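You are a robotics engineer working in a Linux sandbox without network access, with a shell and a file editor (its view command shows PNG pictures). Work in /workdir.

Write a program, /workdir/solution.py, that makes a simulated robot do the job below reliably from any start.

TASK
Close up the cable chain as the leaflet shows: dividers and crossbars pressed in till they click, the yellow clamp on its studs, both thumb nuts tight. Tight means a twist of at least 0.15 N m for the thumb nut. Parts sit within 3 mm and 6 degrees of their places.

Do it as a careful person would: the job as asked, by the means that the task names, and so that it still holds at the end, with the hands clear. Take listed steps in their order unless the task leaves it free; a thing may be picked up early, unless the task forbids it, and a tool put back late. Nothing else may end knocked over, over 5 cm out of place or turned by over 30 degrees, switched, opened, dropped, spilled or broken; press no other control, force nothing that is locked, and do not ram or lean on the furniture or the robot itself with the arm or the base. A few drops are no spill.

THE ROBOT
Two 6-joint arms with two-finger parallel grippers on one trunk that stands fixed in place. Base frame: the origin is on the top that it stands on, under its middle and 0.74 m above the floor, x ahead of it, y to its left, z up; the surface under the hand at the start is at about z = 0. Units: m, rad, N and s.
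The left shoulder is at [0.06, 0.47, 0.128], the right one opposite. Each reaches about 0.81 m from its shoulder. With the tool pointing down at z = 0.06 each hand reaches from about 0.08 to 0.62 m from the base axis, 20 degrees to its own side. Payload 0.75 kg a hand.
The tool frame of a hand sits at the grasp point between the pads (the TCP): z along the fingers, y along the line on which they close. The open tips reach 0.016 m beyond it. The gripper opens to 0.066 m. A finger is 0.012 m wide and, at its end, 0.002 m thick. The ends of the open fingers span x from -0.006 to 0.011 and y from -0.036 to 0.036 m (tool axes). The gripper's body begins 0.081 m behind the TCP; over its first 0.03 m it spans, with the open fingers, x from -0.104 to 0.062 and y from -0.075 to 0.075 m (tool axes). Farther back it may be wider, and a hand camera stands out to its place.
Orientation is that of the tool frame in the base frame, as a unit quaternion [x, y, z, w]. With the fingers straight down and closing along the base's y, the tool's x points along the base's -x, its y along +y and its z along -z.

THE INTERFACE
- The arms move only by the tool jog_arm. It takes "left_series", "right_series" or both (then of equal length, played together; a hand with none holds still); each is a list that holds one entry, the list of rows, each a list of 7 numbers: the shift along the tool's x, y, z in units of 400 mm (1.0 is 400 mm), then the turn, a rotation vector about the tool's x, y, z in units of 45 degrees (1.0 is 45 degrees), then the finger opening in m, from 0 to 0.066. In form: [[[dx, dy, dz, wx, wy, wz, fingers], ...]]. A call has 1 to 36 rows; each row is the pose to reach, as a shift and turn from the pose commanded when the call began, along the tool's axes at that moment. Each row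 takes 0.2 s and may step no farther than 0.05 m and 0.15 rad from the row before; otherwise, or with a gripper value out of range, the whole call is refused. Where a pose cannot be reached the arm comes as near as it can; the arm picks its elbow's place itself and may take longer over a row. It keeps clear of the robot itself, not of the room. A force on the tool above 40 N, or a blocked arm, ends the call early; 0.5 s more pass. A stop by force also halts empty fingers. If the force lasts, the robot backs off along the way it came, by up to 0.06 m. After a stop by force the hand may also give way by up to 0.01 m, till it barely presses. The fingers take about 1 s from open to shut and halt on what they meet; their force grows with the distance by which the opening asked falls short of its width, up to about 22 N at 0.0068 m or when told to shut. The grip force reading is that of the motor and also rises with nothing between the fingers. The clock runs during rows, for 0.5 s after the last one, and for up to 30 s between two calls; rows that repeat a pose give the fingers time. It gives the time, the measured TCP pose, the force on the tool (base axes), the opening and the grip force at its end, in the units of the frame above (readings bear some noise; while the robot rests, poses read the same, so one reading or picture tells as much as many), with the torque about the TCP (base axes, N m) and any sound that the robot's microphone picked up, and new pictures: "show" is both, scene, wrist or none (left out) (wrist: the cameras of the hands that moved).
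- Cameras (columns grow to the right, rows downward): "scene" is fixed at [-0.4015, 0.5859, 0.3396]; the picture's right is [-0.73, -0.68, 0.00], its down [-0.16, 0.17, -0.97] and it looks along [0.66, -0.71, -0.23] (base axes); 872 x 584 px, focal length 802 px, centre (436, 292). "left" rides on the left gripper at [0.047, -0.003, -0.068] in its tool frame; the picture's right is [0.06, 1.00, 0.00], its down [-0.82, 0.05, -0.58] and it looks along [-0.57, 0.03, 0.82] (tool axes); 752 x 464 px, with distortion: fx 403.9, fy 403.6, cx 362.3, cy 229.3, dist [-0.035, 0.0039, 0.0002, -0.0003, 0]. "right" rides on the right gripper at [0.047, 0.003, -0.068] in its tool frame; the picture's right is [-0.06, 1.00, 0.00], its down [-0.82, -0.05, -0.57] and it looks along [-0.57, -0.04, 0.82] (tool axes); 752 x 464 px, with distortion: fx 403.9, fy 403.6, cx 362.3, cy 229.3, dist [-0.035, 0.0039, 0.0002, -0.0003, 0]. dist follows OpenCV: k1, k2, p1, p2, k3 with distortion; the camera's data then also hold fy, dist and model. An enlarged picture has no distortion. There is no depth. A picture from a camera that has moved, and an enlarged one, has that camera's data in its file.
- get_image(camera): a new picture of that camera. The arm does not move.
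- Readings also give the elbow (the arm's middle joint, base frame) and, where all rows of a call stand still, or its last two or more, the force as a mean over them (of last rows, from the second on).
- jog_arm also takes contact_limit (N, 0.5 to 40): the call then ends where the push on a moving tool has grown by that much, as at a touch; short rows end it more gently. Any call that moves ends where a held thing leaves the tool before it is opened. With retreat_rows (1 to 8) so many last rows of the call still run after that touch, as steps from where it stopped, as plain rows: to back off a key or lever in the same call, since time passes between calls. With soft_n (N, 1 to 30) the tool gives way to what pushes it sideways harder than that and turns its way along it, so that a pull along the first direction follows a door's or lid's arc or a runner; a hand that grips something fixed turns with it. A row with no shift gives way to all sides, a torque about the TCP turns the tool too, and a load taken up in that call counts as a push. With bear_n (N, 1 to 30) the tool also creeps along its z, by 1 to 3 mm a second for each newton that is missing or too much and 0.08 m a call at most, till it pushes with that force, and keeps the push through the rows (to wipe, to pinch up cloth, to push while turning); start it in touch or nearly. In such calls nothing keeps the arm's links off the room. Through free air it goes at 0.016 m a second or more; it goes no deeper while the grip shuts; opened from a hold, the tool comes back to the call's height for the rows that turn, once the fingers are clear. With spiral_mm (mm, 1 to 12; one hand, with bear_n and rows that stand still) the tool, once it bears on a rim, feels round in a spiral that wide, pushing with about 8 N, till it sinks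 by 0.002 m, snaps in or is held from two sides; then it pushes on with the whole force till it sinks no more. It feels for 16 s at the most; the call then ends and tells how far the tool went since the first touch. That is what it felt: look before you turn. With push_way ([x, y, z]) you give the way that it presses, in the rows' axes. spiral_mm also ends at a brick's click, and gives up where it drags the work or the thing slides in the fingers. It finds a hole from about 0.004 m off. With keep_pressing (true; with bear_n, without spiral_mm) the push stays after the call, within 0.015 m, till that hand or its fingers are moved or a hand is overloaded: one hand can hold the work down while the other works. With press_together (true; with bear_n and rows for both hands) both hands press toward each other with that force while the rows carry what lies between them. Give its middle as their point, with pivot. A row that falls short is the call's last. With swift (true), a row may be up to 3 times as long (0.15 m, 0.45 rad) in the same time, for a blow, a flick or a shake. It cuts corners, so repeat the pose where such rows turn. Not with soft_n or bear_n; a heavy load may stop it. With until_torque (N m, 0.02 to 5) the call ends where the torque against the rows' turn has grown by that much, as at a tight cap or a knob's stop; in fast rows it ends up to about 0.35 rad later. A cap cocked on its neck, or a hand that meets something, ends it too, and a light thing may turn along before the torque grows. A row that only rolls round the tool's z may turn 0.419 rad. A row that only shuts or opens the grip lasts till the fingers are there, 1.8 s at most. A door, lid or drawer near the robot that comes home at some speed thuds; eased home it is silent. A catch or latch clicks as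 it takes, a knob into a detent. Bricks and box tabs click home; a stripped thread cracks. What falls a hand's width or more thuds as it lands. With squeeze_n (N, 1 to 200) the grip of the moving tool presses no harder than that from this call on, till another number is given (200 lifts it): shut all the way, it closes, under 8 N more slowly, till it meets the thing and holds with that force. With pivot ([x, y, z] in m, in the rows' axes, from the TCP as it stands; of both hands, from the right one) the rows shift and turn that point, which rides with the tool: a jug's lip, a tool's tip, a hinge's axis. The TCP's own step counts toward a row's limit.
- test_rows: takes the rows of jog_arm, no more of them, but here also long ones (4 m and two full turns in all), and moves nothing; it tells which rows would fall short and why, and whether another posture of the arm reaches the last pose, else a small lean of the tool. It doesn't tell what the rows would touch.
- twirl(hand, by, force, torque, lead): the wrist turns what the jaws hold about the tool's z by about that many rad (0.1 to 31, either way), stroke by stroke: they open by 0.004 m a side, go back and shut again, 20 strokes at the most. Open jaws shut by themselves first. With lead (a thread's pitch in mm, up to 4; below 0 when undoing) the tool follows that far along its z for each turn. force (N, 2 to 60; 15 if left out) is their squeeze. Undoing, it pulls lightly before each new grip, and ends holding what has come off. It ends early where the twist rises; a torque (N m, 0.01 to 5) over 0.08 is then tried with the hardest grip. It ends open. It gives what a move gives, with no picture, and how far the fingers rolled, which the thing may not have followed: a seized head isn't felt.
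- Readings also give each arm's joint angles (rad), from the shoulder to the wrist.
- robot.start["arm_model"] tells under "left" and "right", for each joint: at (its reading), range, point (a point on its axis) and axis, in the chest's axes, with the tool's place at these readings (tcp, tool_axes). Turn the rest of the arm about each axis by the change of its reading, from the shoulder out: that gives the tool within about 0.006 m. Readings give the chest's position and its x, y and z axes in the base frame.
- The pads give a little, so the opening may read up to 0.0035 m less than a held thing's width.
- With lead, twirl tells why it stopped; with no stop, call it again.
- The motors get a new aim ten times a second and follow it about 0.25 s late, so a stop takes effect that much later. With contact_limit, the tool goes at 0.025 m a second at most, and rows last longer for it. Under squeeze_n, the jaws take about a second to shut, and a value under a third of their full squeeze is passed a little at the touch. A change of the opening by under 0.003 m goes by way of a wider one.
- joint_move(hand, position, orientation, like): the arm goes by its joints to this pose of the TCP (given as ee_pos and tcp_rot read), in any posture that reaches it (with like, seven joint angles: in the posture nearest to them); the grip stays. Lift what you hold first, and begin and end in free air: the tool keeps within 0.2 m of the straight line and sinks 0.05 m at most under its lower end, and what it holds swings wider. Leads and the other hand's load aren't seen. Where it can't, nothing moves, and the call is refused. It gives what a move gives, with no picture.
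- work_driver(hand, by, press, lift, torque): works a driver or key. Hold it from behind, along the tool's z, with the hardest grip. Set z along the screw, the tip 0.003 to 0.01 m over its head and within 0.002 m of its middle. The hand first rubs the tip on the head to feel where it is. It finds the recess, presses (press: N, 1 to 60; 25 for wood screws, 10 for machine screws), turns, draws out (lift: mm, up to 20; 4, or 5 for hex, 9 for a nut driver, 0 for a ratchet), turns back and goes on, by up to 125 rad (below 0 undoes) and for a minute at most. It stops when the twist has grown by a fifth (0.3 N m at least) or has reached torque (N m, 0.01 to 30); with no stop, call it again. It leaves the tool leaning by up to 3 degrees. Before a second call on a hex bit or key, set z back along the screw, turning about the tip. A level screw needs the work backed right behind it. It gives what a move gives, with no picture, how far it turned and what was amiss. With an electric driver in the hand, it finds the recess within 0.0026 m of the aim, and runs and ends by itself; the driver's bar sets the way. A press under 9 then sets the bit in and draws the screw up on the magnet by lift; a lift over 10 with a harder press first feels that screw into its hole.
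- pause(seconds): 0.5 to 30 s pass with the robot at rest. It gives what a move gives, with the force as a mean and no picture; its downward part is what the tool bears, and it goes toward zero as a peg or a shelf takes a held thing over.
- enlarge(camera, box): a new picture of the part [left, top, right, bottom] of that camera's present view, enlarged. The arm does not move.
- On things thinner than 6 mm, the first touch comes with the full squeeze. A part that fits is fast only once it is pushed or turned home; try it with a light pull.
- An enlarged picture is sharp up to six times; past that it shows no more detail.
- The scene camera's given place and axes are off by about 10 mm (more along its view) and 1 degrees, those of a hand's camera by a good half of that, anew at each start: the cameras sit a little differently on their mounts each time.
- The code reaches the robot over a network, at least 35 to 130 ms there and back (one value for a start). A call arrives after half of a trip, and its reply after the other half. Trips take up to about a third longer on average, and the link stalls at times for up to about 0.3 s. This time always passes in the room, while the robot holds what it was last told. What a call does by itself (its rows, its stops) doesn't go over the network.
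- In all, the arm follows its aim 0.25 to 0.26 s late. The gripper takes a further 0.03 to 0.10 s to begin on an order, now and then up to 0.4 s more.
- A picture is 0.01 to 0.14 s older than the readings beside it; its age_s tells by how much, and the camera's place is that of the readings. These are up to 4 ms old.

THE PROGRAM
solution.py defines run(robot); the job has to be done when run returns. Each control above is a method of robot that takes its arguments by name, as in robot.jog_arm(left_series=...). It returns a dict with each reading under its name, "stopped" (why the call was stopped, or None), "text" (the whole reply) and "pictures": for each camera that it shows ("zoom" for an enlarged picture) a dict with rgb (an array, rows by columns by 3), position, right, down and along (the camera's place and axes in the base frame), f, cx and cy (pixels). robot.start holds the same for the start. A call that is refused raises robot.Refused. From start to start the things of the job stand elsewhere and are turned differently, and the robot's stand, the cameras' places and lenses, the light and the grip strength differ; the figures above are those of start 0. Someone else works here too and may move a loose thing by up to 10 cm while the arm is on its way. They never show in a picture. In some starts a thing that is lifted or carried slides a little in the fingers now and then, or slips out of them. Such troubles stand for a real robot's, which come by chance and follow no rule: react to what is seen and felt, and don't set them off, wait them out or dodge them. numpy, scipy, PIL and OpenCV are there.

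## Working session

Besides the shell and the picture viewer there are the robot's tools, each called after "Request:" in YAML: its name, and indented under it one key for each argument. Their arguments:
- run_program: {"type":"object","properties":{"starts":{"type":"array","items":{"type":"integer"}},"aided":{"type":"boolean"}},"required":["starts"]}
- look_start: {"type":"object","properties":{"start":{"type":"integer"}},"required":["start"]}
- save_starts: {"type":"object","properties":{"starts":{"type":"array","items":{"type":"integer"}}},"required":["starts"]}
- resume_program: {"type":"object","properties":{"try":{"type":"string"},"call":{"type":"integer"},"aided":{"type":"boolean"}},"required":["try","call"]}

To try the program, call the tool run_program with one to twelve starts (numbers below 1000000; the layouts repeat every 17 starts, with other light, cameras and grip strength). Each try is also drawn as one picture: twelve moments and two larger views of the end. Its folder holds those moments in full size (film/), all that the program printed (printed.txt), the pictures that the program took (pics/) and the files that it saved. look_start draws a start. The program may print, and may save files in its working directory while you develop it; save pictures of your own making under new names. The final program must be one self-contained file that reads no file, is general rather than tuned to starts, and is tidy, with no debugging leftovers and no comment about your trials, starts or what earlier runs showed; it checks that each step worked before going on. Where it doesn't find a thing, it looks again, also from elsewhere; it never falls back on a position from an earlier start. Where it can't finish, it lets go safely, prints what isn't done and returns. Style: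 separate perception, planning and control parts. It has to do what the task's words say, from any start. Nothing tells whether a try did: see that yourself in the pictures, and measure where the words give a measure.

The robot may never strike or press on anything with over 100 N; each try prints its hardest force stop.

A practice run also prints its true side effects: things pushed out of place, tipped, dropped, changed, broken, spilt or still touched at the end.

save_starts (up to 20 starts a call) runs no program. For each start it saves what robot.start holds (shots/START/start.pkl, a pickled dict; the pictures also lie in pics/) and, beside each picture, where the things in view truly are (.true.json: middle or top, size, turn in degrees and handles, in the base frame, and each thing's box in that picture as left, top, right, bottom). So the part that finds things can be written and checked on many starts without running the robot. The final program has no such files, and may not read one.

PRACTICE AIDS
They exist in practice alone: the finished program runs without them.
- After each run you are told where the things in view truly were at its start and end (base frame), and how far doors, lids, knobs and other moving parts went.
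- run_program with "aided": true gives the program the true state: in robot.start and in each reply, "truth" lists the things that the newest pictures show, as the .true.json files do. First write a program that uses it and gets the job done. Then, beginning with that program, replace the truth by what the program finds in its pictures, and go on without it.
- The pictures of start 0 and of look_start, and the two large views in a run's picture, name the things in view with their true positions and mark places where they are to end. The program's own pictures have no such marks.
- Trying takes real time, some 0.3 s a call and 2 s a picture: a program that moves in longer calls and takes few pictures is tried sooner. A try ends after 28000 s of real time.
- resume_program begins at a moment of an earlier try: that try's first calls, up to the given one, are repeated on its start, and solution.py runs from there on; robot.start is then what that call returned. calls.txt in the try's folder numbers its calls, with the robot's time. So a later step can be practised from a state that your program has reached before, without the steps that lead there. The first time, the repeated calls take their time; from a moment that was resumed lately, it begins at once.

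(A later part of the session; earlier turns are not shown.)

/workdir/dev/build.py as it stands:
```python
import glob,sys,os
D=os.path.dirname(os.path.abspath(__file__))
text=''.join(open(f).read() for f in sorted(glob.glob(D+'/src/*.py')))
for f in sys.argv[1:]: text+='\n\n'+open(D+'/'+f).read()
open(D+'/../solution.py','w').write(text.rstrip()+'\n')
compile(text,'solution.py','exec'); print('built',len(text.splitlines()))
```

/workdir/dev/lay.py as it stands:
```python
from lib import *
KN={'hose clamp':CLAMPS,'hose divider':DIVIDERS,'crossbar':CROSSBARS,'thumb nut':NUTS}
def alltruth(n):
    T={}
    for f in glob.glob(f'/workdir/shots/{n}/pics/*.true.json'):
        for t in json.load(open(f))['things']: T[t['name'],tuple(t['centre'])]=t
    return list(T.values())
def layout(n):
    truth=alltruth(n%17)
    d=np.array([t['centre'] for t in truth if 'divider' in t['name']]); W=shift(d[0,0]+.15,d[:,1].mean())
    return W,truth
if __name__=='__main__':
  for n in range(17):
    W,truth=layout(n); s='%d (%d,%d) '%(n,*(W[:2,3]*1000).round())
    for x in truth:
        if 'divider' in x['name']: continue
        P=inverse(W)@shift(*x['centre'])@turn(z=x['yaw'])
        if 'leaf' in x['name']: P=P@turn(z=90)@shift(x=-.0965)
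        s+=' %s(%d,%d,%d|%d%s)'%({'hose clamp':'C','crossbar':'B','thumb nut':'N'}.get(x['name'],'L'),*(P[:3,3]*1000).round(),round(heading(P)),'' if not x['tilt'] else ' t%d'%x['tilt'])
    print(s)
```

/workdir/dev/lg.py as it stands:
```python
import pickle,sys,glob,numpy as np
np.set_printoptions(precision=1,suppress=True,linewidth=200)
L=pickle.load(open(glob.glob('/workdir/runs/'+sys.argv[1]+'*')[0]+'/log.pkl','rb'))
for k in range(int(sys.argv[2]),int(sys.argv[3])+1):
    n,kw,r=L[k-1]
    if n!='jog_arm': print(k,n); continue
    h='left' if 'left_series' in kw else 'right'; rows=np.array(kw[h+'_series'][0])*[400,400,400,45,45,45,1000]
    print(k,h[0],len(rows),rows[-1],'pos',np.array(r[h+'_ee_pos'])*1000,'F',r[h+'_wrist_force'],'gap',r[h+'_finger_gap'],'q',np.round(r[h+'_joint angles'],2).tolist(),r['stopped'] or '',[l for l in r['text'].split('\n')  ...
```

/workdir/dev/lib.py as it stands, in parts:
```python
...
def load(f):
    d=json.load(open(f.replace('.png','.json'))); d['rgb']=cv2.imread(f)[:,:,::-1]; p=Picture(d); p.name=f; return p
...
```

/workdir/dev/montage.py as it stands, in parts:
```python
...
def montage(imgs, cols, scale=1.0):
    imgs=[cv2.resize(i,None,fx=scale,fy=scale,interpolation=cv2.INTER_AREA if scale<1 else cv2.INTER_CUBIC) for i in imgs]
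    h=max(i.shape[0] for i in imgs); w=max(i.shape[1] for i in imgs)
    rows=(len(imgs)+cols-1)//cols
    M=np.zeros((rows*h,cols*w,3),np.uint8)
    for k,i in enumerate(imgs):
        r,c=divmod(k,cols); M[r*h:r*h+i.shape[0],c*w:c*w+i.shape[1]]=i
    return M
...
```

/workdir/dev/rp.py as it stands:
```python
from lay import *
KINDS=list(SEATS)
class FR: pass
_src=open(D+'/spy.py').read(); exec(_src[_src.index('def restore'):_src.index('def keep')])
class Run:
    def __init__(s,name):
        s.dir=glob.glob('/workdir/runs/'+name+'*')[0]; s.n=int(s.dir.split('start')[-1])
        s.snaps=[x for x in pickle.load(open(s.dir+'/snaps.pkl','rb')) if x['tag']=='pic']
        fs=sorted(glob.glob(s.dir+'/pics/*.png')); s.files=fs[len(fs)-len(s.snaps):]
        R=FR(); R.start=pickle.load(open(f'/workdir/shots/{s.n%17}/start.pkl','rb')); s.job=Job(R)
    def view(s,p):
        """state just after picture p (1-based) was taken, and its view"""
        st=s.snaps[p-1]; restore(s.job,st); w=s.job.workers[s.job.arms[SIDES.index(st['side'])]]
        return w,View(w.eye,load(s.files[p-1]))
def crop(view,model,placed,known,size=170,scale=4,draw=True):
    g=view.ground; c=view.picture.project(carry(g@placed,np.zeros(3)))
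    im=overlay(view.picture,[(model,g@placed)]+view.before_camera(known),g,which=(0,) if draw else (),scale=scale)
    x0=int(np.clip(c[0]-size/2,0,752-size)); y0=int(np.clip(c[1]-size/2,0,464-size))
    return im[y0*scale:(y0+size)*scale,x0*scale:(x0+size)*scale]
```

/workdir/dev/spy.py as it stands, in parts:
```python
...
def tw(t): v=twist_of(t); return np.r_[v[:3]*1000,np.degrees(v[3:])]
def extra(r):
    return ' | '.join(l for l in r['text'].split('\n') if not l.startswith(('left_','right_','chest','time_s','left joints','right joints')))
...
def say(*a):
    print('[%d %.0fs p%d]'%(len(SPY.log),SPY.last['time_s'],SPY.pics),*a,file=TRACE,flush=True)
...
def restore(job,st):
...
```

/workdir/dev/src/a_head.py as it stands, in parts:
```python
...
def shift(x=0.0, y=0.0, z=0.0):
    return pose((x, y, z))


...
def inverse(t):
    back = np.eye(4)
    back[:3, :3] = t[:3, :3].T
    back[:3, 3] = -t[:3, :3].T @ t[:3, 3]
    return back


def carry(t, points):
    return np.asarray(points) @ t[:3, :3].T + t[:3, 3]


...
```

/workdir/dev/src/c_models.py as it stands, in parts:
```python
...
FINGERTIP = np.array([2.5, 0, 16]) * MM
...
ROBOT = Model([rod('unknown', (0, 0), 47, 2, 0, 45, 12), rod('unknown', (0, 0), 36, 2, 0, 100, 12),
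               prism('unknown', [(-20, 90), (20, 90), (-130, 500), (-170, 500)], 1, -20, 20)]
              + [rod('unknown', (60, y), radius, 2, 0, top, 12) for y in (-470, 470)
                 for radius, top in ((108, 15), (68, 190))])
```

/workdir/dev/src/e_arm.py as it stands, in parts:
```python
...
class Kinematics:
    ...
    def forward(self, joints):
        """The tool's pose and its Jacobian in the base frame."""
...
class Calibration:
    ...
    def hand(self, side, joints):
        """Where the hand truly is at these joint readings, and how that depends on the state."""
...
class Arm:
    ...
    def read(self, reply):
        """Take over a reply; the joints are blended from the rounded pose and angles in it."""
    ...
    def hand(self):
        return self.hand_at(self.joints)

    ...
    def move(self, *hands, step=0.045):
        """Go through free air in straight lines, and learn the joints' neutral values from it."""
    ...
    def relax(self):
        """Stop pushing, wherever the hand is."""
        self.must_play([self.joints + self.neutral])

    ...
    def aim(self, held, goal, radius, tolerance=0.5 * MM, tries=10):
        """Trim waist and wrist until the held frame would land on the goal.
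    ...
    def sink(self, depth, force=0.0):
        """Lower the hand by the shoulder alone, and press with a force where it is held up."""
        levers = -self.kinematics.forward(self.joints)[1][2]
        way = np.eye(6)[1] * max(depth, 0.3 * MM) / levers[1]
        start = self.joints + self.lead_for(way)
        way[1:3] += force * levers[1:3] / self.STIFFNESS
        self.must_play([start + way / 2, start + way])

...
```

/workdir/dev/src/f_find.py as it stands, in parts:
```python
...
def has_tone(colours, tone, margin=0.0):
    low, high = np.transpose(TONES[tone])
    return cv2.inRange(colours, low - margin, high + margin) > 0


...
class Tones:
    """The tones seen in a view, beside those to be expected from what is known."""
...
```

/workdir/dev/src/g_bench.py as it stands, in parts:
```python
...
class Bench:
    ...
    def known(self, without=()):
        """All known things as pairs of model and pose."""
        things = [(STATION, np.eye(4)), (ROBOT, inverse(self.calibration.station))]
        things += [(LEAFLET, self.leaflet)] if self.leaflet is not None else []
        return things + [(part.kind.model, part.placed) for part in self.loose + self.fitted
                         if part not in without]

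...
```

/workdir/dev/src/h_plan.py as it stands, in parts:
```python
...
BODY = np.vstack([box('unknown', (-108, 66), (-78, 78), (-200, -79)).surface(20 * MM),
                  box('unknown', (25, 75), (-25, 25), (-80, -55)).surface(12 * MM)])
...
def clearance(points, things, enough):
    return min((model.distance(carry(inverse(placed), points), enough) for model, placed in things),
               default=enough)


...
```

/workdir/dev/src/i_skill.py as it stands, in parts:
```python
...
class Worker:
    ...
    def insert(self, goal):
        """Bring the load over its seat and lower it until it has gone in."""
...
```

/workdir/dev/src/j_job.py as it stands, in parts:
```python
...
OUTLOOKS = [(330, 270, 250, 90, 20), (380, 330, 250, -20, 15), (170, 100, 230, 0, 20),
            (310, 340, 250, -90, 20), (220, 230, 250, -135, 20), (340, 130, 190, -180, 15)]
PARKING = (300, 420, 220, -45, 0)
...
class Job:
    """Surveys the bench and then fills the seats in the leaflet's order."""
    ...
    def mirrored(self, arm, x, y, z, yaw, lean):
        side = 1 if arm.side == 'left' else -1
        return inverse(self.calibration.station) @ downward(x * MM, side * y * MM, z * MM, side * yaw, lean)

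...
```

```bash
cd /workdir/runs && awk '/===== crossbar/{c++} c>=1' 033_start142/trace.txt | grep -v "sight" | cut -c1-150 | head -110
```

```text
[160 248s p42] ===== crossbar [ 0. 90. 50.]
[161 251s p42]  approach left cost 0.4 margin 6 final True part [ -3.3 329.2  12.1] yaw -92>0 lean 0
[163 254s p43]     fit crossbar 0.81 212 at [ -3.1 328.8  11.1] change [ 0.2 -0.5 -1.  -2.4  0.1 -0.3]
[165 256s p44]     fit crossbar 0.79 292 at [ -3.  328.9  11.5] change [ 0.2  0.2  0.5  0.3 -1.1 -0.1]
[168 260s p44]  picked gap 20.9 [-0.2  0.  -1.4  0.   0.1  0. ]
[170 265s p45]     fit crossbar 0.92 247 at [-1.  91.3 76.1] change [ 0.2 -0.  -0.8  3.2 -0.1  0.3]
[172 266s p46]     fit crossbar 0.93 254 at [-0.8 89.4 62.3] change [-0.   0.  -0.2  0.3  0.1 -0. ]
[174 268s p46]     aim 2 calls [ 0.1 -0.3  0.1]
[175 269s p46]     sink 7.8 0N load [-0.2  0.3  2.5  0.6  0.8  0. ] F [-4.3  5.8  0.3]
[176 270s p46]     sink 1.5 2N load [-0.3  0.3  1.4  0.7  0.8  0. ] F [-3.5  3.2  5.4]
[176 270s p46]   release
[177 271s p46]     sink 0.0 1N tips [-24.2  90.3  47.8] F [-4.7  6.   2.3]
[178 273s p46]   inspect
[180 274s p47]     fit crossbar 0.98 248 at [-0.4 90.2 51.5] change [-0.1  0.   0.1 -1.   0.4 -0.1]
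[180 274s p47]   press_on
[182 277s p47]     aim 0 calls [-0.7  0.4 -0. ]
[183 278s p47]     sink 4.6 0N tips [-0.8 90.4 54.8] F [-4.1  5.3  4.2]
[184 279s p47]    ! None heard: snap
[184 279s p47]     sink 1.0 4N tips [-0.5 90.  53.8] F [-4.7  5.7  7. ]
[185 280s p47]   inspect
[187 281s p48]     fit crossbar 0.92 177 at [-0.1 90.  50.7] change [-0.2 -0.3 -0.8 -0.6  0.1 -0. ]
[187 281s p48] ===== crossbar [ 0. 30. 50.]
[187 281s p48]  approach left cost 0.4 margin 6 final True part [-55.  327.1  11.7] yaw -89>0 lean 0
[189 286s p49]     fit crossbar 0.81 212 at [-55.  326.4  10.7] change [-0.2 -0.7 -0.9 -2.1  4.8  0.1]
[191 288s p50]     fit crossbar 0.80 295 at [-55.2 327.2  11.7] change [-0.1  0.7  1.   0.4  0.3 -0. ]
[194 292s p50]  picked gap 20.9 [0.5 0.  0.5 0.  0.3 0. ]
[196 296s p51]     fit crossbar 0.95 256 at [ 0.3 30.8 75.2] change [-0.1 -0.1  1.5 -0.7  0.  -0.1]
[198 297s p52]     fit crossbar 0.95 274 at [-0.5 30.3 62.2] change [ 0.  -0.  -0.1  0.1 -0.   0. ]
[200 300s p52]     aim 2 calls [ 0.1 -0.2  0. ]
[201 301s p52]     sink 7.0 0N load [ 0.  -0.2  1.1  0.7  0.2 -0. ] F [-1.7  1.8  4.7]
[202 302s p52]    ! None heard: snap
[202 302s p52]     sink 0.1 2N load [ 0.2  0.  -0.2  1.   0.1  0. ] F [-1.3  2.2 12.8]
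[202 302s p52]   release
[203 303s p52]     sink 0.0 1N tips [-23.4  30.1  47.2] F [-1.6  0.9 12.2]
[204 305s p52]   inspect
[206 306s p53]     fit crossbar 0.95 272 at [-0.1 29.9 50.4] change [-0.1  0.1  0.4 -0.4  0.9  0.1]
[206 306s p53] ===== crossbar [  0. -30.  50.]
[206 306s p53]  approach left cost 1.1 margin 6 final True part [-116.2  332.3   13.2] yaw -87>0 lean -10
[208 311s p54]     fit crossbar 0.79 202 at [-116.3  331.2   10.6] change [-0.2 -1.1 -2.6 -0.7  0.4 -0. ]
[210 313s p55]     fit crossbar 0.76 265 at [-116.4  331.9   11.6] change [-0.1  0.7  0.9  0.4  0.3  0. ]
[213 317s p55]  picked gap 20.9 [-0.1  0.  -0.1  0.  -0.   0. ]
[215 322s p56]     fit crossbar 0.68 170 at [  2.1 -29.6  83.1] change [ 0.1 -0.1 -0.2  2.7  0.3  0.1]
[217 323s p57]     fit crossbar 0.72 209 at [ -0.1 -30.   55.4] change [-0.  -0.  -0.3  0.2  0.1  0. ]
[217 323s p57]     aim 0 calls [ 0.  -0.2  0. ]
[218 325s p57]    ! None heard: snap
[218 325s p57]     sink 0.6 0N load [ 0.4  0.  -0.1  0.8  0.5 -0. ] F [-7.4 13.1  2. ]
[219 326s p57]     sink 0.0 2N load [ 0.5  0.  -0.2  1.   0.5  0.1] F [-5.8  8.6 11.1]
[219 326s p57]   release
[220 327s p57]     sink 0.0 1N tips [-23.6 -29.9  47.1] F [-3.8  5.7  9.9]
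[221 328s p57]   inspect
[223 330s p58]     fit crossbar 0.90 221 at [  0.2 -30.1  50.6] change [-0.1 -0.2  0.6 -1.1 -0.4 -0.1]
[223 330s p58] ===== crossbar [  0. -90.  50.]
[223 330s p58]  approach left cost 4.1 margin 6 final False part [-239.1  317.1   -0.4] yaw -57>-90 lean 0
[225 336s p59]     fit crossbar 0.99 201 at [-238.2  315.     2.3] change [-0.4 -2.1  2.8 -4.3  1.7  0. ]
[226 337s p59]  MISHAP left arm fell short of its goal
[226 337s p59]  RECOVER
[228 340s p59] ===== crossbar [  0. -90.  50.]
[228 340s p59]  approach left cost 4.4 margin 6 final False part [-238.2  315.     2.3] yaw -57>-90 lean 0
[230 343s p60]     fit crossbar 1.00 202 at [-238.4  315.5    2.4] change [ 0.1  0.5  0.1  0.4 -1.1  0.1]
[232 345s p61]     fit crossbar 0.86 298 at [-238.9  315.9    3.8] change [-0.2  0.6  1.4  0.8  1.5 -0.1]
[235 349s p61]  picked gap 20.9 [2.4 0.  3.8 0.  1.2 0. ]
[235 349s p61]   lay_down
[237 353s p62]     fit crossbar 0.74 248 at [-145.2  -44.9   37.1] change [-0.1 -0.2  0.3 -0.2 -0.6 -0.2]
[239 355s p62]     sink 3.8 0N load [ 5.1  0.4  0.7  0.7 -0.6 -0.1] F [-4.1  8.7  0.1]
[239 355s p62]   release
[240 356s p62]     sink 0.0 1N tips [-142.8  -22.5   17.7] F [-5.  10.5  0.9]
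[243 363s p62]  approach right cost 0.9 margin 6 final True part [-144.9  -43.6   15.7] yaw 90>180 lean 0
[245 367s p63]     fit crossbar 0.85 127 at [-142.7  -43.    14. ] change [ 2.1  0.5 -1.8  0.1  1.3  0.2]
[247 368s p64]     fit crossbar 0.73 218 at [-142.7  -43.3   14.4] change [-0.  -0.3  0.4 -0.1  0.2 -0. ]
[249 376s p64]  MISHAP missed the crossbar
[249 376s p64]  RECOVER
[251 379s p64] ===== crossbar [  0. -90.  50.]
[251 379s p64]  approach right cost 1.7 margin 6 final True part [-142.7  -43.3   14.4] yaw -90>180 lean 0
[253 387s p65]     fit crossbar 0.66 131 at [-144.4  -43.6   14.6] change [-1.6 -0.2  0.1 -1.2 -0.9 -1.7]
[255 389s p66]     fit crossbar 0.79 257 at [-144.2  -43.3   15. ] change [0.1 0.3 0.4 0.2 0.2 0.2]
[258 395s p66]  picked gap 20.9 [ 0.9  0.  -1.8  0.   0.3  0. ]
[261 405s p67]     fit crossbar 0.96 303 at [ -0.8 -89.   80.8] change [-0.2 -0.1  0.7  0.4 -0.6 -0.7]
[263 407s p68]     fit crossbar 0.88 288 at [ -0.2 -89.5  61.8] change [-0.   0.  -0.  -0.1 -0.1  0. ]
[264 408s p68]     aim 1 calls [ 0.2 -0.4 -0. ]
[265 409s p68]     sink 7.1 0N load [-0.1 -0.6  1.  -1.   0.9  0. ] F [ -8.5 -10.    0.9]
[266 410s p68]    ! None heard: snap
[266 410s p68]     sink 0.0 2N load [ 0.2 -0.3  0.2 -1.2  1.1 -0.1] F [-3.1 -3.4  9. ]
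[266 410s p68]   release
[267 411s p68]     sink 0.0 1N tips [ 23.1 -90.3  45.2] F [-12.6 -12.9   4.5]
[268 413s p68]   inspect
[270 415s p69]     fit crossbar 0.96 268 at [  0.1 -90.1  50. ] change [-0.1 -0.1  0.   0.   0.2  0. ]
[270 415s p69] ===== crossbar [   0. -150.   50.]
[271 424s p69]  approach left cost 6.5 margin 6 final False part [125.2 297.8   3.9] yaw 74>-90 lean 10
[273 429s p70]     fit crossbar 0.96 201 at [124.7 299.7   2.2] change [-0.9  1.6 -1.7 -1.4  0.4 -0.8]
[275 430s p71]     fit crossbar 0.97 308 at [124.5 297.9   3.6] change [ 0.3 -1.8  1.4  0.8  0.2  0. ]
[278 434s p71]  picked gap 20.9 [-3.9  0.  -0.4  0.  -0.4  0. ]
[278 434s p71]   lay_down
[281 444s p72]     fit crossbar 0.74 213 at [-145.   -43.9   36.9] change [-0.1  0.1  0.9  0.4  0.5  0.1]
[283 446s p72]     sink 4.4 0N load [ 7.6  1.6  1.7  1.  -2.1 -0.5] F [-2.2  5.5  2. ]
[283 446s p72]   release
[284 447s p72]     sink 0.0 1N tips [-138.6  -31.8   14.2] F [-1.5  7.   1.1]
[287 454s p72]  approach right cost 0.8 margin 6 final True part [-142.4  -42.4   16.7] yaw 89>0 lean 0
[289 458s p73]     fit crossbar 0.90 139 at [-138.9  -41.    13.8] change [ 3.3  1.3 -3.  -0.2  3.1  0.2]
[291 459s p74]     fit crossbar 0.66 234 at [-139.   -41.5   14.7] change [-0.1 -0.4  0.8 -0.3  0.2 -0. ]
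[294 464s p74]  picked gap 20.9 [-1.5  0.  -0.8  0.  -0.3  0. ]
[296 468s p75]     fit crossbar 0.95 282 at [  -0.6 -147.9   84.4] change [-0.2 -0.   1.3 -0.2  0.2 -0.5]
[298 469s p76]     fit crossbar 0.93 304 at [  -1.6 -148.9   62.5] change [-0.  -0.  -0.1  0.1 -0.1 -0. ]
[303 475s p76]     aim 5 calls [-0.1  0.2 -0.2]
[304 476s p76]     sink 12.8 0N load [ 0.3  0.5  4.7 -0.3  1.6 -0.3] F [-3.8 -3.5  1.4]
[305 477s p76]     sink 3.0 2N load [ 0.5  0.4  2.1 -0.5  1.7 -0.1] F [-3.8 -2.6  3.9]
[305 477s p76]   release
[306 478s p76]     sink 0.0 1N tips [ -25.  -149.7   48.3] F [-8.4 -8.9  1.3]
[307 479s p76]   inspect
[309 481s p77]     fit crossbar 0.95 263 at [  -0.2 -149.9   51.3] change [-0.2  0.7 -0.9 -1.6 -0.2 -0.1]
[309 481s p77]   press_on
```

```bash
cd /workdir/runs && awk '/===== clamp/{c++} c>=1' 033_start142/trace.txt | grep -v "sight" | cut -c1-140 | awk '!/roll True/ || NR%5==0' | head -120; cd ../dev; python3 lg.py 033_start142 225 227 | cut -c1-250; python3 lg.py 033_start142 247 250 | cut -c1-250
```

```text
[316 488s p78] ===== clamp [   0. -215.   25.]
[316 488s p78]  approach right cost 0.4 margin 6 final True part [-167.5 -272.7    9.7] yaw -85>180 lean 0
[318 493s p79]     fit clamp 1.00 376 at [-167.4 -272.9    8.8] change [ 0.1 -0.3 -0.9 -0.4 -0.2  0.1]
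[320 495s p80]     fit clamp NONE at [-167.4 -272.9    8.8]
[320 495s p80]  MISHAP a clamp is not where it was
[320 495s p80]  RECOVER
[322 499s p80] ===== clamp [   0. -215.   25.]
[322 499s p80]  SEARCH clamp [-167.4 -272.9    8.8]
[325 509s p81]     fit clamp 1.00 93 at [-196.6 -200.1    8.2] change [-1.6  2.4 -0.8  0.3 -0.1  4. ]
[325 509s p81]  approach right cost 0.4 margin 6 final True part [-196.6 -200.1    8.2] yaw 94>180 lean 0
[327 513s p82]     fit clamp 1.00 376 at [-196.6 -200.3    8.7] change [-0.  -0.2  0.5 -0.2  0.4 -0.1]
[329 515s p83]     fit clamp 0.98 397 at [-196.6 -200.5    8.8] change [-0.1 -0.2  0.1 -0.  -0.   0. ]
[332 519s p83]  picked gap 23.5 [-1.3  0.  -5.6  0.  -0.9  0. ]
[334 524s p84]     fit clamp 0.82 324 at [  -2.5 -210.5   74.9] change [ 0.   0.4  0.5  0.3 -0.1 -0.3]
[336 525s p85]     fit clamp 0.81 299 at [  -1.9 -211.5   62.8] change [-0. -0.  0. -0. -0.  0.]
[342 531s p85]     aim 6 calls [-0.3  0.6  0.3]
[343 532s p85]     sink 9.8 0N load [-0.4 -0.3 21.2 -1.6  1.6  0.3] F [-4.4 -3.1  0.4]
[344 533s p85]     sink 0.0 2N load [-0.6 -0.9 11.  -2.2  2.3  0.1] F [ 0.  -0.4  2.6]
[344 533s p85]   release
[345 534s p85]     sink 0.0 1N tips [  29.1 -216.1   24.5] F [-10.7  -7.7  11.3]
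[346 537s p85]   inspect
[348 538s p86]     fit clamp 0.85 211 at [  -0.1 -214.8   24.8] change [ 0.2  0.1 -0.2  0.  -0.1  0.2]
[348 538s p86] ===== thumb nut [ -58. -215.   42.]
[348 538s p86]  approach right cost 0.1 margin 6 final True part [ -91.5 -153.2    7.5] yaw 175>75 lean 0
[350 542s p87]     fit thumb nut 1.00 124 at [ -91.2 -152.3    7.9] change [ 0.3  1.   0.4 -0.1  0.4 -5. ]
[352 543s p88]     fit thumb nut 0.96 194 at [ -91.3 -152.1    7.7] change [-0.1  0.2 -0.2  0.1  0.1 -0.6]
[355 548s p88]  picked gap 22.8 [-0.3 -0.  -2.7  0.  -0.1 -0. ]
[357 552s p89]     fit thumb nut 0.81 152 at [ -58.6 -213.7   80.1] change [ -0.1   0.6   0.1  -0.2   0.  -14.2]
[359 554s p90]     fit thumb nut 0.90 173 at [ -58.6 -214.6   59.2] change [ 0.1  0.  -0.2 -0.1  0.  -0.4]
[361 556s p90]     aim 2 calls [ 0.3  0.3 -0. ]
[362 557s p90]     sink 6.0 0N load [-0.1 -0.2  9.2 -0.9  0.9 -0.5] F [-4.3 -4.1  0.8]
[363 558s p90]     sink 0.7 2N load [ 0.  -0.2  6.2 -1.2  1.1 -0.4] F [-2.9 -3.7  2.2]
[363 558s p90]   release
[364 559s p90]     sink 0.0 1N tips [ -58.2 -218.1   43.7] F [-5.8 -6.3  5.5]
[366 562s p90]   screw
[374 574s p91]     aim 4 calls [ 0.2 -0.3  0. ]
[375 575s p91]     sink 3.5 0N tips [ -55.2 -215.5   41.6] F [-3.4 -4.3  0.4]
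[379 579s p91]     aim 3 calls [ 0.  -0.1 -0. ]
[380 580s p91]     sink 5.4 0N tips [ -55.1 -214.7   43.1] F [-0.3  0.2  3.8]
[382 585s p91]     roll True j 2.31 twist 0.07 gap 22.8 [ -58.4 -214.6   41.7]
[387 593s p91]     aim 2 calls [-0.   0.1  0. ]
[388 594s p91]     sink 4.0 0N tips [ -55.1 -214.6   41.2] F [-3.2 -2.9  1.1]
[391 597s p91]     aim 2 calls [ 0.1  0.5 -0. ]
[392 598s p91]     sink 5.3 0N tips [ -55.9 -214.8   41. ] F [-3.1 -3.4  1.8]
[397 603s p91]     aim 4 calls [ 0.5 -0.3  0. ]
[398 604s p91]     sink 3.5 0N tips [ -55.1 -215.3   41.3] F [-3.8 -3.7  0.9]
[403 615s p91]     aim 0 calls [0.4 0.2 0. ]
[404 616s p91]     sink 4.8 0N tips [ -55.4 -215.1   41.3] F [-1.  -2.   2.7]
[406 618s p91]     aim 1 calls [-0.   0.2 -0. ]
[407 619s p91]     sink 3.4 0N tips [ -55.9 -215.5   41.2] F [-1.5 -1.5  0.7]
[408 620s p91]     aim 0 calls [-0.2  0.1  0. ]
[409 621s p91]     sink 4.5 0N tips [ -56.4 -215.    41.4] F [-3.4 -2.7  0.6]
[415 633s p91]     aim 1 calls [ 0.5 -0.1 -0. ]
[416 634s p91]     sink 3.5 0N tips [ -56.1 -216.2   41. ] F [-3.6 -3.7  0.9]
[418 636s p91]     aim 1 calls [0.2 0.2 0. ]
[419 638s p91]     sink 4.3 0N tips [ -55.3 -215.    41.7] F [-2.3 -1.4  2. ]
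[421 640s p91]     aim 1 calls [ 0.3  0.1 -0. ]
[422 641s p91]     sink 5.3 0N tips [ -55.6 -215.1   41.6] F [-1.3 -0.9  2.1]
[428 653s p91]     aim 1 calls [-0.2  0.2 -0. ]
[429 654s p91]     sink 2.9 0N tips [ -55.7 -214.9   40.5] F [-3.9 -4.   0.7]
[431 656s p91]     aim 1 calls [-0.   0.5  0. ]
[432 657s p91]     sink 4.8 0N tips [ -56.2 -215.2   41. ] F [-2.9 -2.2  2.2]
[435 660s p91]     aim 2 calls [ 0.5  0.4 -0. ]
[436 661s p91]     sink 3.4 0N tips [ -55.8 -215.6   40.4] F [-6.6 -7.  -0.5]
[438 665s p91]    ! stopped in row 15 (right hand): the torque grew by the amount asked; the commanded pose is now the measured one stopped 
[438 665s p91]     roll False j 1.29 twist 0.00 gap 22.8 [ -58.8 -214.9   40.1]
[449 678s p91]     aim 8 calls [ 0.1  0.4 -0. ]
[450 679s p91]     sink 10.7 0N tips [ -56.3 -213.9   44.3] F [-3.7 -3.3  2.4]
[460 693s p91]   tighten False twist 0.05
[465 699s p91]     aim 2 calls [-0.3  0.2  0. ]
[466 700s p91]     sink 7.4 0N tips [ -56.  -214.8   43.7] F [-2.3 -1.5  2.1]
[468 705s p91]     roll True j 2.30 twist 0.04 gap 22.8 [ -58.5 -215.4   42.6]
[472 712s p91]     aim 1 calls [-0.2 -0.  -0. ]
[473 713s p91]     sink 5.2 0N tips [ -55.5 -214.9   42.3] F [-3.7 -2.9  1. ]
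[476 716s p91]     aim 2 calls [-0.3  0.2 -0. ]
[477 717s p91]     sink 5.6 0N tips [ -55.9 -215.2   42.6] F [-2.7 -3.   1.4]
[479 719s p91]     aim 1 calls [0.1 0.1 0. ]
[480 720s p91]     sink 4.1 0N tips [ -55.  -214.6   42.4] F [-2.7 -1.6  2.4]
[485 731s p91]     aim 0 calls [-0.1 -0.5  0. ]
[486 732s p91]     sink 4.3 0N tips [ -56.1 -215.7   40.4] F [-4.7 -4.5  0.7]
[487 733s p91]     aim 0 calls [0.3 0.4 0. ]
[488 734s p91]     sink 6.5 0N tips [ -55.4 -214.7   41.3] F [-1.8 -2.1  1.7]
[492 738s p91]     aim 3 calls [-0.5 -0.2  0. ]
[493 739s p91]     sink 3.5 0N tips [ -55.5 -215.1   41.2] F [-1.2 -2.8  2.3]
[495 743s p91]    ! stopped in row 15 (right hand): the torque grew by the amount asked; the commanded pose is now the measured one stopped 
[495 743s p91]     roll False j 1.31 twist 0.00 gap 22.1 [ -59.8 -214.3   40.3]
[502 752s p91]     aim 4 calls [ 0.3 -0.5  0. ]
[503 753s p91]     sink 3.4 0N tips [ -55.3 -215.4   41.9] F [-1.7 -1.7  3.1]
[505 755s p91]     aim 1 calls [0.5 0.  0. ]
[506 756s p91]     sink 4.9 0N tips [ -54.7 -215.5   42.1] F [-1.7 -1.6  3.5]
[509 760s p91]     aim 2 calls [ 0.4 -0.3  0. ]
[510 761s p91]     sink 3.4 0N tips [ -55.1 -215.4   42.3] F [-1.3 -1.4  3.1]
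[520 774s p91]   tighten False twist 0.09
[524 778s p91]     aim 1 calls [ 0.3 -0.   0. ]
[525 779s p91]     sink 3.7 0N tips [ -54.7 -214.7   43. ] F [-0.3 -0.5  2.8]
[527 782s p91]    ! stopped in row 7 (right hand): the torque grew by the amount asked; the commanded pose is now the measured one stopped i
[527 782s p91]     roll False j -0.69 twist -0.31 gap 22.3 [ -58.1 -216.4   42.3]
[534 790s p91]     aim 4 calls [-0.3 -0.1  0.2]
[535 791s p91]     sink 6.0 0N tips [ -55.5 -215.3   41.7] F [-2.6 -2.2  0.7]
[537 793s p91]     aim 1 calls [0.4 0.1 0.1]
[538 794s p91]     sink 3.1 0N tips [ -54.7 -215.4   41.5] F [-3.  -4.4  0.9]
[541 798s p91]     aim 2 calls [0.  0.5 0.1]
[542 798s p91]     sink 4.8 0N tips [ -55.8 -214.1   42.6] F [-1.2 -1.   3. ]
[546 804s p91]   tighten True twist 0.31
[547 805s p91]   inspect
[549 807s p92]     fit thumb nut 0.95 157 at [ -57.9 -215.    42.1] change [ 0.1  0.   0.1 -0.1  0.2  5.3]
[549 807s p92] ===== thumb nut [  58. -215.   42.]
[549 807s p92]  approach right cost 0.3 margin 6 final True part [-108.9   38.4    7.1] yaw 166>105 lean 0
[551 810s p93]     fit thumb nut 0.96 114 at [-109.2   38.6    7.7] change [-0.3  0.2  0.6 -0.1  0.5 -0.7]
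[553 812s p94]     fit thumb nut 0.91 196 at [-109.    38.6    8.1] change [ 0.2  0.   0.4  0.2 -0.2  0.5]
[556 816s p94]  picked gap 22.3 [ 3.4  0.  -4.8 -0.  -0.2 -0. ]
[558 820s p95]     fit thumb nut 0.86 168 at [  60.6 -211.4   79.6] change [ 0.1  0.7  0.6 -0.6 -0.3 -0.1]
[560 821s p96]     fit thumb nut 0.89 168 at [  58.4 -212.9   60.5] change [-0. -0. -0. -0.  0.  0.]
[561 823s p96]     aim 1 calls [ 0.1  0.5 -0. ]
[562 824s p96]     sink 9.6 0N load [ 0.3  1.6 11.8  0.3  1.7 -0. ] F [-8.1 -5.7  2.8]
[563 825s p96]     sink 3.0 2N load [ 0.9  1.4 11.5  0.5  2.1  0.2] F [-10.4  -8.    5.5]
[565 826s p97]     fit thumb nut 0.88 158 at [  59.4 -213.5   60.3] change [-0. -0.  0.  0.  0.  0.]
[566 827s p97]     aim 1 calls [-0.1  0.2  0. ]
[567 828s p97]     sink 8.2 0N load [-0.3  0.5 11.1 -0.1  1.3  0.5] F [-7.8 -4.9  0.2]
[568 829s p97]     sink 2.6 2N load [-0.1 -0.2  6.3 -0.4  1.7  0.9] F [-2.5 -2.5  1. ]
225 get_image
226 l 4 [-32.6  -5.5  60.4   2.3  -5.    0.7  33.8] pos [146.2 384.1 102.7] F [0.9, -3.7, 1.5] gap 0.0338 q [0.89, -0.72, 0.0, 2.6, -0.06, 1.32, -0.09]  []
227 l 1 [ 0.   0.   0.   0.   0.   0.  42.4] pos [145.9 383.9 102.7] F [1.3, -0.1, -2.2] gap 0.042 q [0.89, -0.72, 0.0, 2.6, -0.07, 1.32, -0.09]  []
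247 get_image
248 r 3 [ 7.   0.6 20.9 -0.8  0.6  0.4 33.8] pos [261.4 -39.8  25.7] F [-0.5, 1.0, 8.9] gap 0.0338 q [1.13, 0.54, 0.0, 1.48, 0.0, 1.12, -0.48]  []
249 r 1 [0. 0. 0. 0. 0. 0. 0.] pos [260.2 -39.8  25.6] F [1.0, 1.6, 9.1] gap 0.0247 q [1.13, 0.53, 0.0, 1.49, 0.01, 1.12, -0.47]  []
250 r 1 [ 0.   0.   0.   0.   0.   0.  33.3] pos [261.1 -39.7  25.3] F [0.1, 1.1, 0.5] gap 0.0336 q [1.13, 0.53, 0.0, 1.49, 0.02, 1.12, -0.48]  []
```

View /workdir/runs/033_start142/film.png

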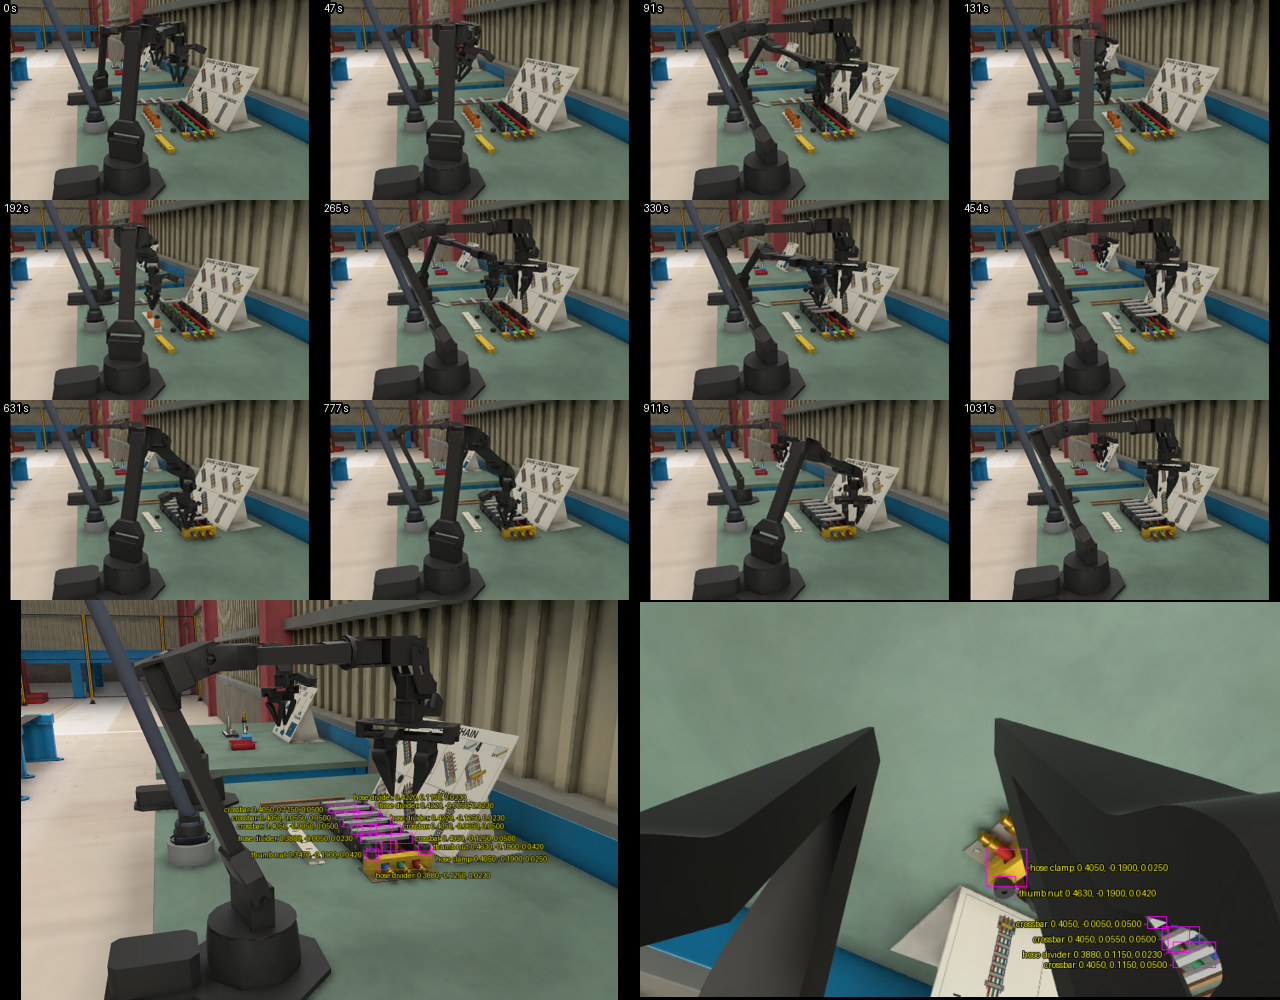

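```bash
cd /workdir/dev; python3 lg.py 033_start142 224 224 | cut -c1-250; cat > t26.py <<'E'
from rp import *
R=Run(sys.argv[1]); ims=[]
allp=[x for x in pickle.load(open(R.dir+'/snaps.pkl','rb')) if x['tag']=='part'][0]
for p in map(int,sys.argv[2:]):
    w,v=R.view(p)
    if p<=12: restore(R.job,allp)
    T=Tones(v,R.job.bench.known())
    im=np.zeros(T.seen.shape,np.uint8)
    for tone,c in (('table',(0,90,0)),('grey',(255,255,255)),('dark',(255,0,0)),('yellow',(0,255,255)),('orange',(0,120,255))): im[has_tone(T.seen,tone)]=c
    im[~T.clear]//=3
    ims+=[v.picture.rgb[::2,::2,::-1].astype(np.uint8).copy(),im]; globals()['T%d'%p]=T
cv2.imwrite('/tmp/m.png',montage(ims,4))
E
python3 t26.py 033_start141 1 2 3 4 5 11
```

```text
224 l 16 [237.  392.7 -22.5   3.2  15.4  58.1  33.8] pos [146.3 384.  102.9] F [1.8, -3.5, 2.1] gap 0.0338 q [0.89, -0.72, 0.0, 2.6, -0.06, 1.32, -0.09]  []
```

View /tmp/m.png

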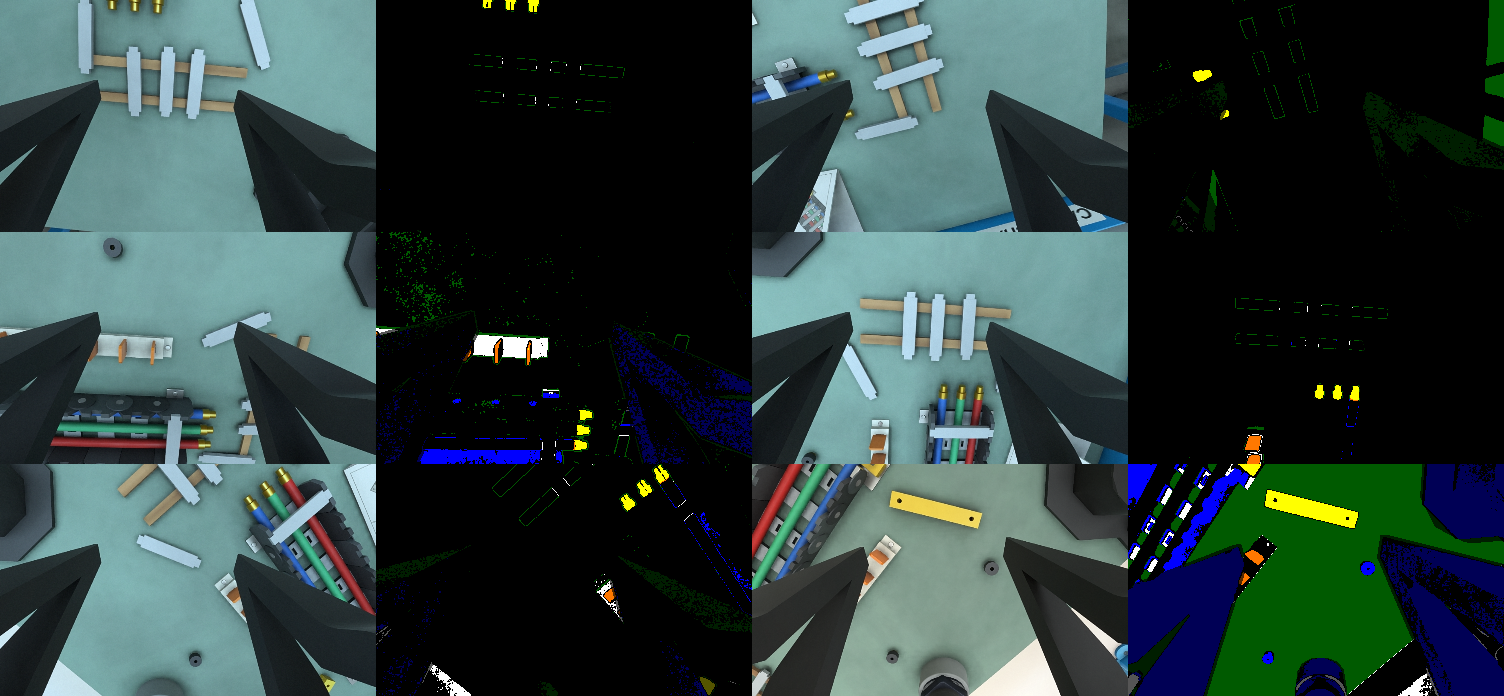

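```bash
cd /workdir/dev; python3 lg.py 033_start142 227 236 | cut -c1-220; python3 - <<'E'
import pickle,numpy as np
np.set_printoptions(precision=1,suppress=True,linewidth=200)
L=pickle.load(open('/workdir/runs/033_start142/log.pkl','rb'))
print(L[225][2]['text'][:600]); 
for k in (225,230): print(np.array(L[k][1]['left_series'][0])*[400,400,400,45,45,45,1000], L[k][2]['time_s']-L[k-2][2]['time_s'])
E
grep -n "^22[4-7]\b" ../runs/033_start142/calls.txt | cut -c1-200
```

```text
227 l 1 [ 0.   0.   0.   0.   0.   0.  42.4] pos [145.9 383.9 102.7] F [1.3, -0.1, -2.2] gap 0.042 q [0.89, -0.72, 0.0, 2.6, -0.07, 1.32, -0.09]  []
228 l 2 [ -1.2   0.7 -13.5  -0.3  -1.5  -0.   42.4] pos [145.5 384.  111.5] F [1.5, -2.0, -5.7] gap 0.042 q [0.9, -0.75, 0.0, 2.58, -0.07, 1.35, -0.09]  []
229 l 3 [ 1.8 -4.1 35.2  2.7 -0.8  0.4 33.8] pos [144.9 383.  102.3] F [1.6, -4.1, 2.7] gap 0.0338 q [0.83, -0.78, 0.0, 2.62, -0.02, 1.29, -0.16]  []
230 get_image
231 l 4 [-27.5  -1.8  62.3  -1.2  -0.8   0.3  33.8] pos [159.7 358.2  42.4] F [0.3, 2.1, 5.1] gap 0.0338 q [0.89, -0.53, 0.0, 2.73, -0.05, 0.92, -0.09]  []
232 get_image
233 l 3 [ 0.5 -0.8 20.6  1.9  1.5  0.4 33.8] pos [160.  358.6  21.5] F [-0.7, -0.4, 4.3] gap 0.0338 q [0.85, -0.43, 0.0, 2.75, -0.02, 0.81, -0.15]  []
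234 l 1 [0. 0. 0. 0. 0. 0. 0.] pos [159.9 358.9  21.2] F [0.8, -0.7, 3.3] gap 0.0209 q [0.85, -0.43, 0.0, 2.75, -0.02, 0.81, -0.15]  []
235 l 5 [ -9.9   2.3 -32.5  -0.8  -3.7  -0.4   0. ] pos [163.5 355.1  48. ] F [2.4, -1.2, -6.4] gap 0.0209 q [0.86, -0.54, 0.0, 2.71, -0.02, 0.93, -0.14]  []
236 l 16 [-348.7 -107.2   18.5    0.2    3.    32.7    0. ] pos [262.1  -0.1  53.8] F [0.8, -1.7, 2.2] gap 0.0209 q [1.18, 0.62, 0.0, 1.24, -0.04, 1.28, -0.39]  []
time_s: 336.8
left_ee_pos: [0.1462, 0.3841, 0.1027]
left_tcp_rot: [0.478, 0.877, 0.04, -0.014]
left_wrist_force: [0.9, -3.7, 1.5]
left_moment: [0.17, 0.1, 0.01]
left_finger_gap: 0.0338
left_finger_force: 0.0
left_joint angles: [0.887, -0.723, 0.0, 2.601, -0.065, 1.321, -0.094]
left_elbow: [-0.0369, 0.5891, 0.392]
left hand out of reach, approached as far as the arm can: row 1 (row 1: the arm would meet the robot's body; short by 0.02 m and 0.035 rad)
right_ee_pos: [0.2961, -0.4191, 0.2397]
right_tcp_rot: [-0.393, 0.919, 0.002, 0.012]
right_wrist_force: [0.3, -0.4, 0.4]
right_moment: [-0.03, 0.
[[ -9.7  -1.6  17.9   0.8  -1.5   0.4  33.8]
 [-23.   -3.8  42.5   1.7  -3.5   0.7  33.8]
 [-32.6  -5.5  60.4   2.3  -5.    0.7  33.8]
 [-32.6  -5.5  60.4   2.3  -5.    0.7  33.8]] 1.0
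[[ -8.2  -0.5  18.5  -0.4  -0.2  -0.   33.8]
 [-19.4  -1.3  43.8  -0.9  -0.5   0.1  33.8]
 [-27.5  -1.8  62.3  -1.2  -0.8   0.3  33.8]
 [-27.5  -1.8  62.3  -1.2  -0.8   0.3  33.8]] 1.5
224:224 335.8 s jog_arm
225:225 335.9 s get_image
226:226 336.8 s jog_arm
227:227 338.7 s jog_arm
```

```bash
cd /workdir/dev; cat > e10.py <<'E'
def go(robot):
    job=Job(robot)
    def restate(arm,tag):
        tool=arm.kinematics.forward(arm.command)[0]; j=arm.joints; t=arm.reply['time_s']
        r=robot.joint_move(hand=arm.side,position=tool[:3,3].tolist(),orientation=Rotation.from_matrix(tool[:3,:3]).as_quat().tolist(),like=np.insert(arm.joints,2,0).tolist())
        arm.read(r); say(tag,'restate dj',(arm.joints-j)*1000,'lag',arm.lag*1000,'dt %.1f'%(r['time_s']-t),extra(r)[:100])
    def tour(arm,tag):
        for o in OUTLOOKS[:5]:
            H=job.mirrored(arm,*o); arm.move(H); say(tag,'lag',arm.lag*1000,'neutral',arm.neutral*1000,'err',tw(inverse(H)@arm.hand))
    left,right=job.arms
    right.move(job.mirrored(right,*PARKING))
    tour(left,'A'); restate(left,'A'); left.neutral=left.NEUTRAL.copy(); tour(left,'B'); restate(left,'B')
    tips=shift(*FINGERTIP)
    for k in range(4):
        left.aim(tips,shift(.002*(-1)**k,.001,-.005)@left.hand@tips,.01); left.sink(.001); left.relax()
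    restate(left,'C'); tour(left,'C'); restate(left,'D')
E
python3 build.py spy.py e10.py; cat > t27.py <<'E'
from rp import *
R=Run('033_start142'); w,v=R.view(59); H=v.hand
for dz in (0,-.02,-.04,-.06):
    G=H@shift(dz*.54,dz*.09,-dz); print(dz,clearance(carry(G,BODY),[(ROBOT,inverse(R.job.calibration.station))],.1)*1000)
E
python3 t27.py
```

```text
built 2006
0 -18.51278379663246
-0.02 -8.551239570577184
-0.04 1.4103046554780896
-0.06 11.37184888153342
```

Request:
run_program:
  starts: [137]

```text
start 137: the program ran to its end; ended at 82 s after 39 calls; force stops 0; side effects: none; picture: runs/034_start137/film.png
truly, at the start (base frame, m): hose clamp middle [0.099, -0.282, 0.009], turned -81.0 degrees; hose divider middle [0.205, 0.135, 0.026], turned 0.0 degrees; hose divider middle [0.205, 0.091, 0.026], turned 0.0 degrees; hose divider middle [0.205, 0.047, 0.026], turned 0.0 degrees; hose divider middle [0.205, 0.003, 0.026], turned 0.0 degrees; hose divider middle [0.205, -0.041, 0.026], turned 0.0 degrees; hose divider middle [0.205, -0.085, 0.026], turned 0.0 degrees; crossbar middle [0.139, 0.337, 0.004], turned 14.0 degrees; crossbar middle [0.248, 0.358, 0.012], turned 0.0 degrees; crossbar middle [0.3, 0.352, 0.012], turned 1.0 degrees; crossbar middle [0.467, 0.308, 0.004], turned -27.0 degrees; crossbar middle [0.392, 0.355, 0.012], turned -2.0 degrees; thumb nut middle [0.382, -0.298, 0.008], turned 81.0 degrees; thumb nut middle [0.27, -0.269, 0.008], turned -156.0 degrees; cable chain leaflet middle [0.558, -0.044, 0.133], turned -90.0 degrees
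truly, at the end (base frame, m): hose clamp middle [0.099, -0.282, 0.009], turned -81.0 degrees; hose divider middle [0.205, 0.135, 0.026], turned 0.0 degrees; hose divider middle [0.205, 0.091, 0.026], turned 0.0 degrees; hose divider middle [0.205, 0.047, 0.026], turned 0.0 degrees; hose divider middle [0.205, 0.003, 0.026], turned 0.0 degrees; hose divider middle [0.205, -0.041, 0.026], turned 0.0 degrees; hose divider middle [0.205, -0.085, 0.026], turned 0.0 degrees; crossbar middle [0.139, 0.337, 0.004], turned 14.0 degrees; crossbar middle [0.248, 0.358, 0.012], turned 0.0 degrees; crossbar middle [0.3, 0.352, 0.012], turned 1.0 degrees; crossbar middle [0.467, 0.308, 0.004], turned -27.0 degrees; crossbar middle [0.392, 0.355, 0.012], turned -2.0 degrees; thumb nut middle [0.382, -0.298, 0.008], turned 81.0 degrees; thumb nut middle [0.27, -0.269, 0.008], turned -156.0 degrees
calls 39 pics 0 cpu 0
```

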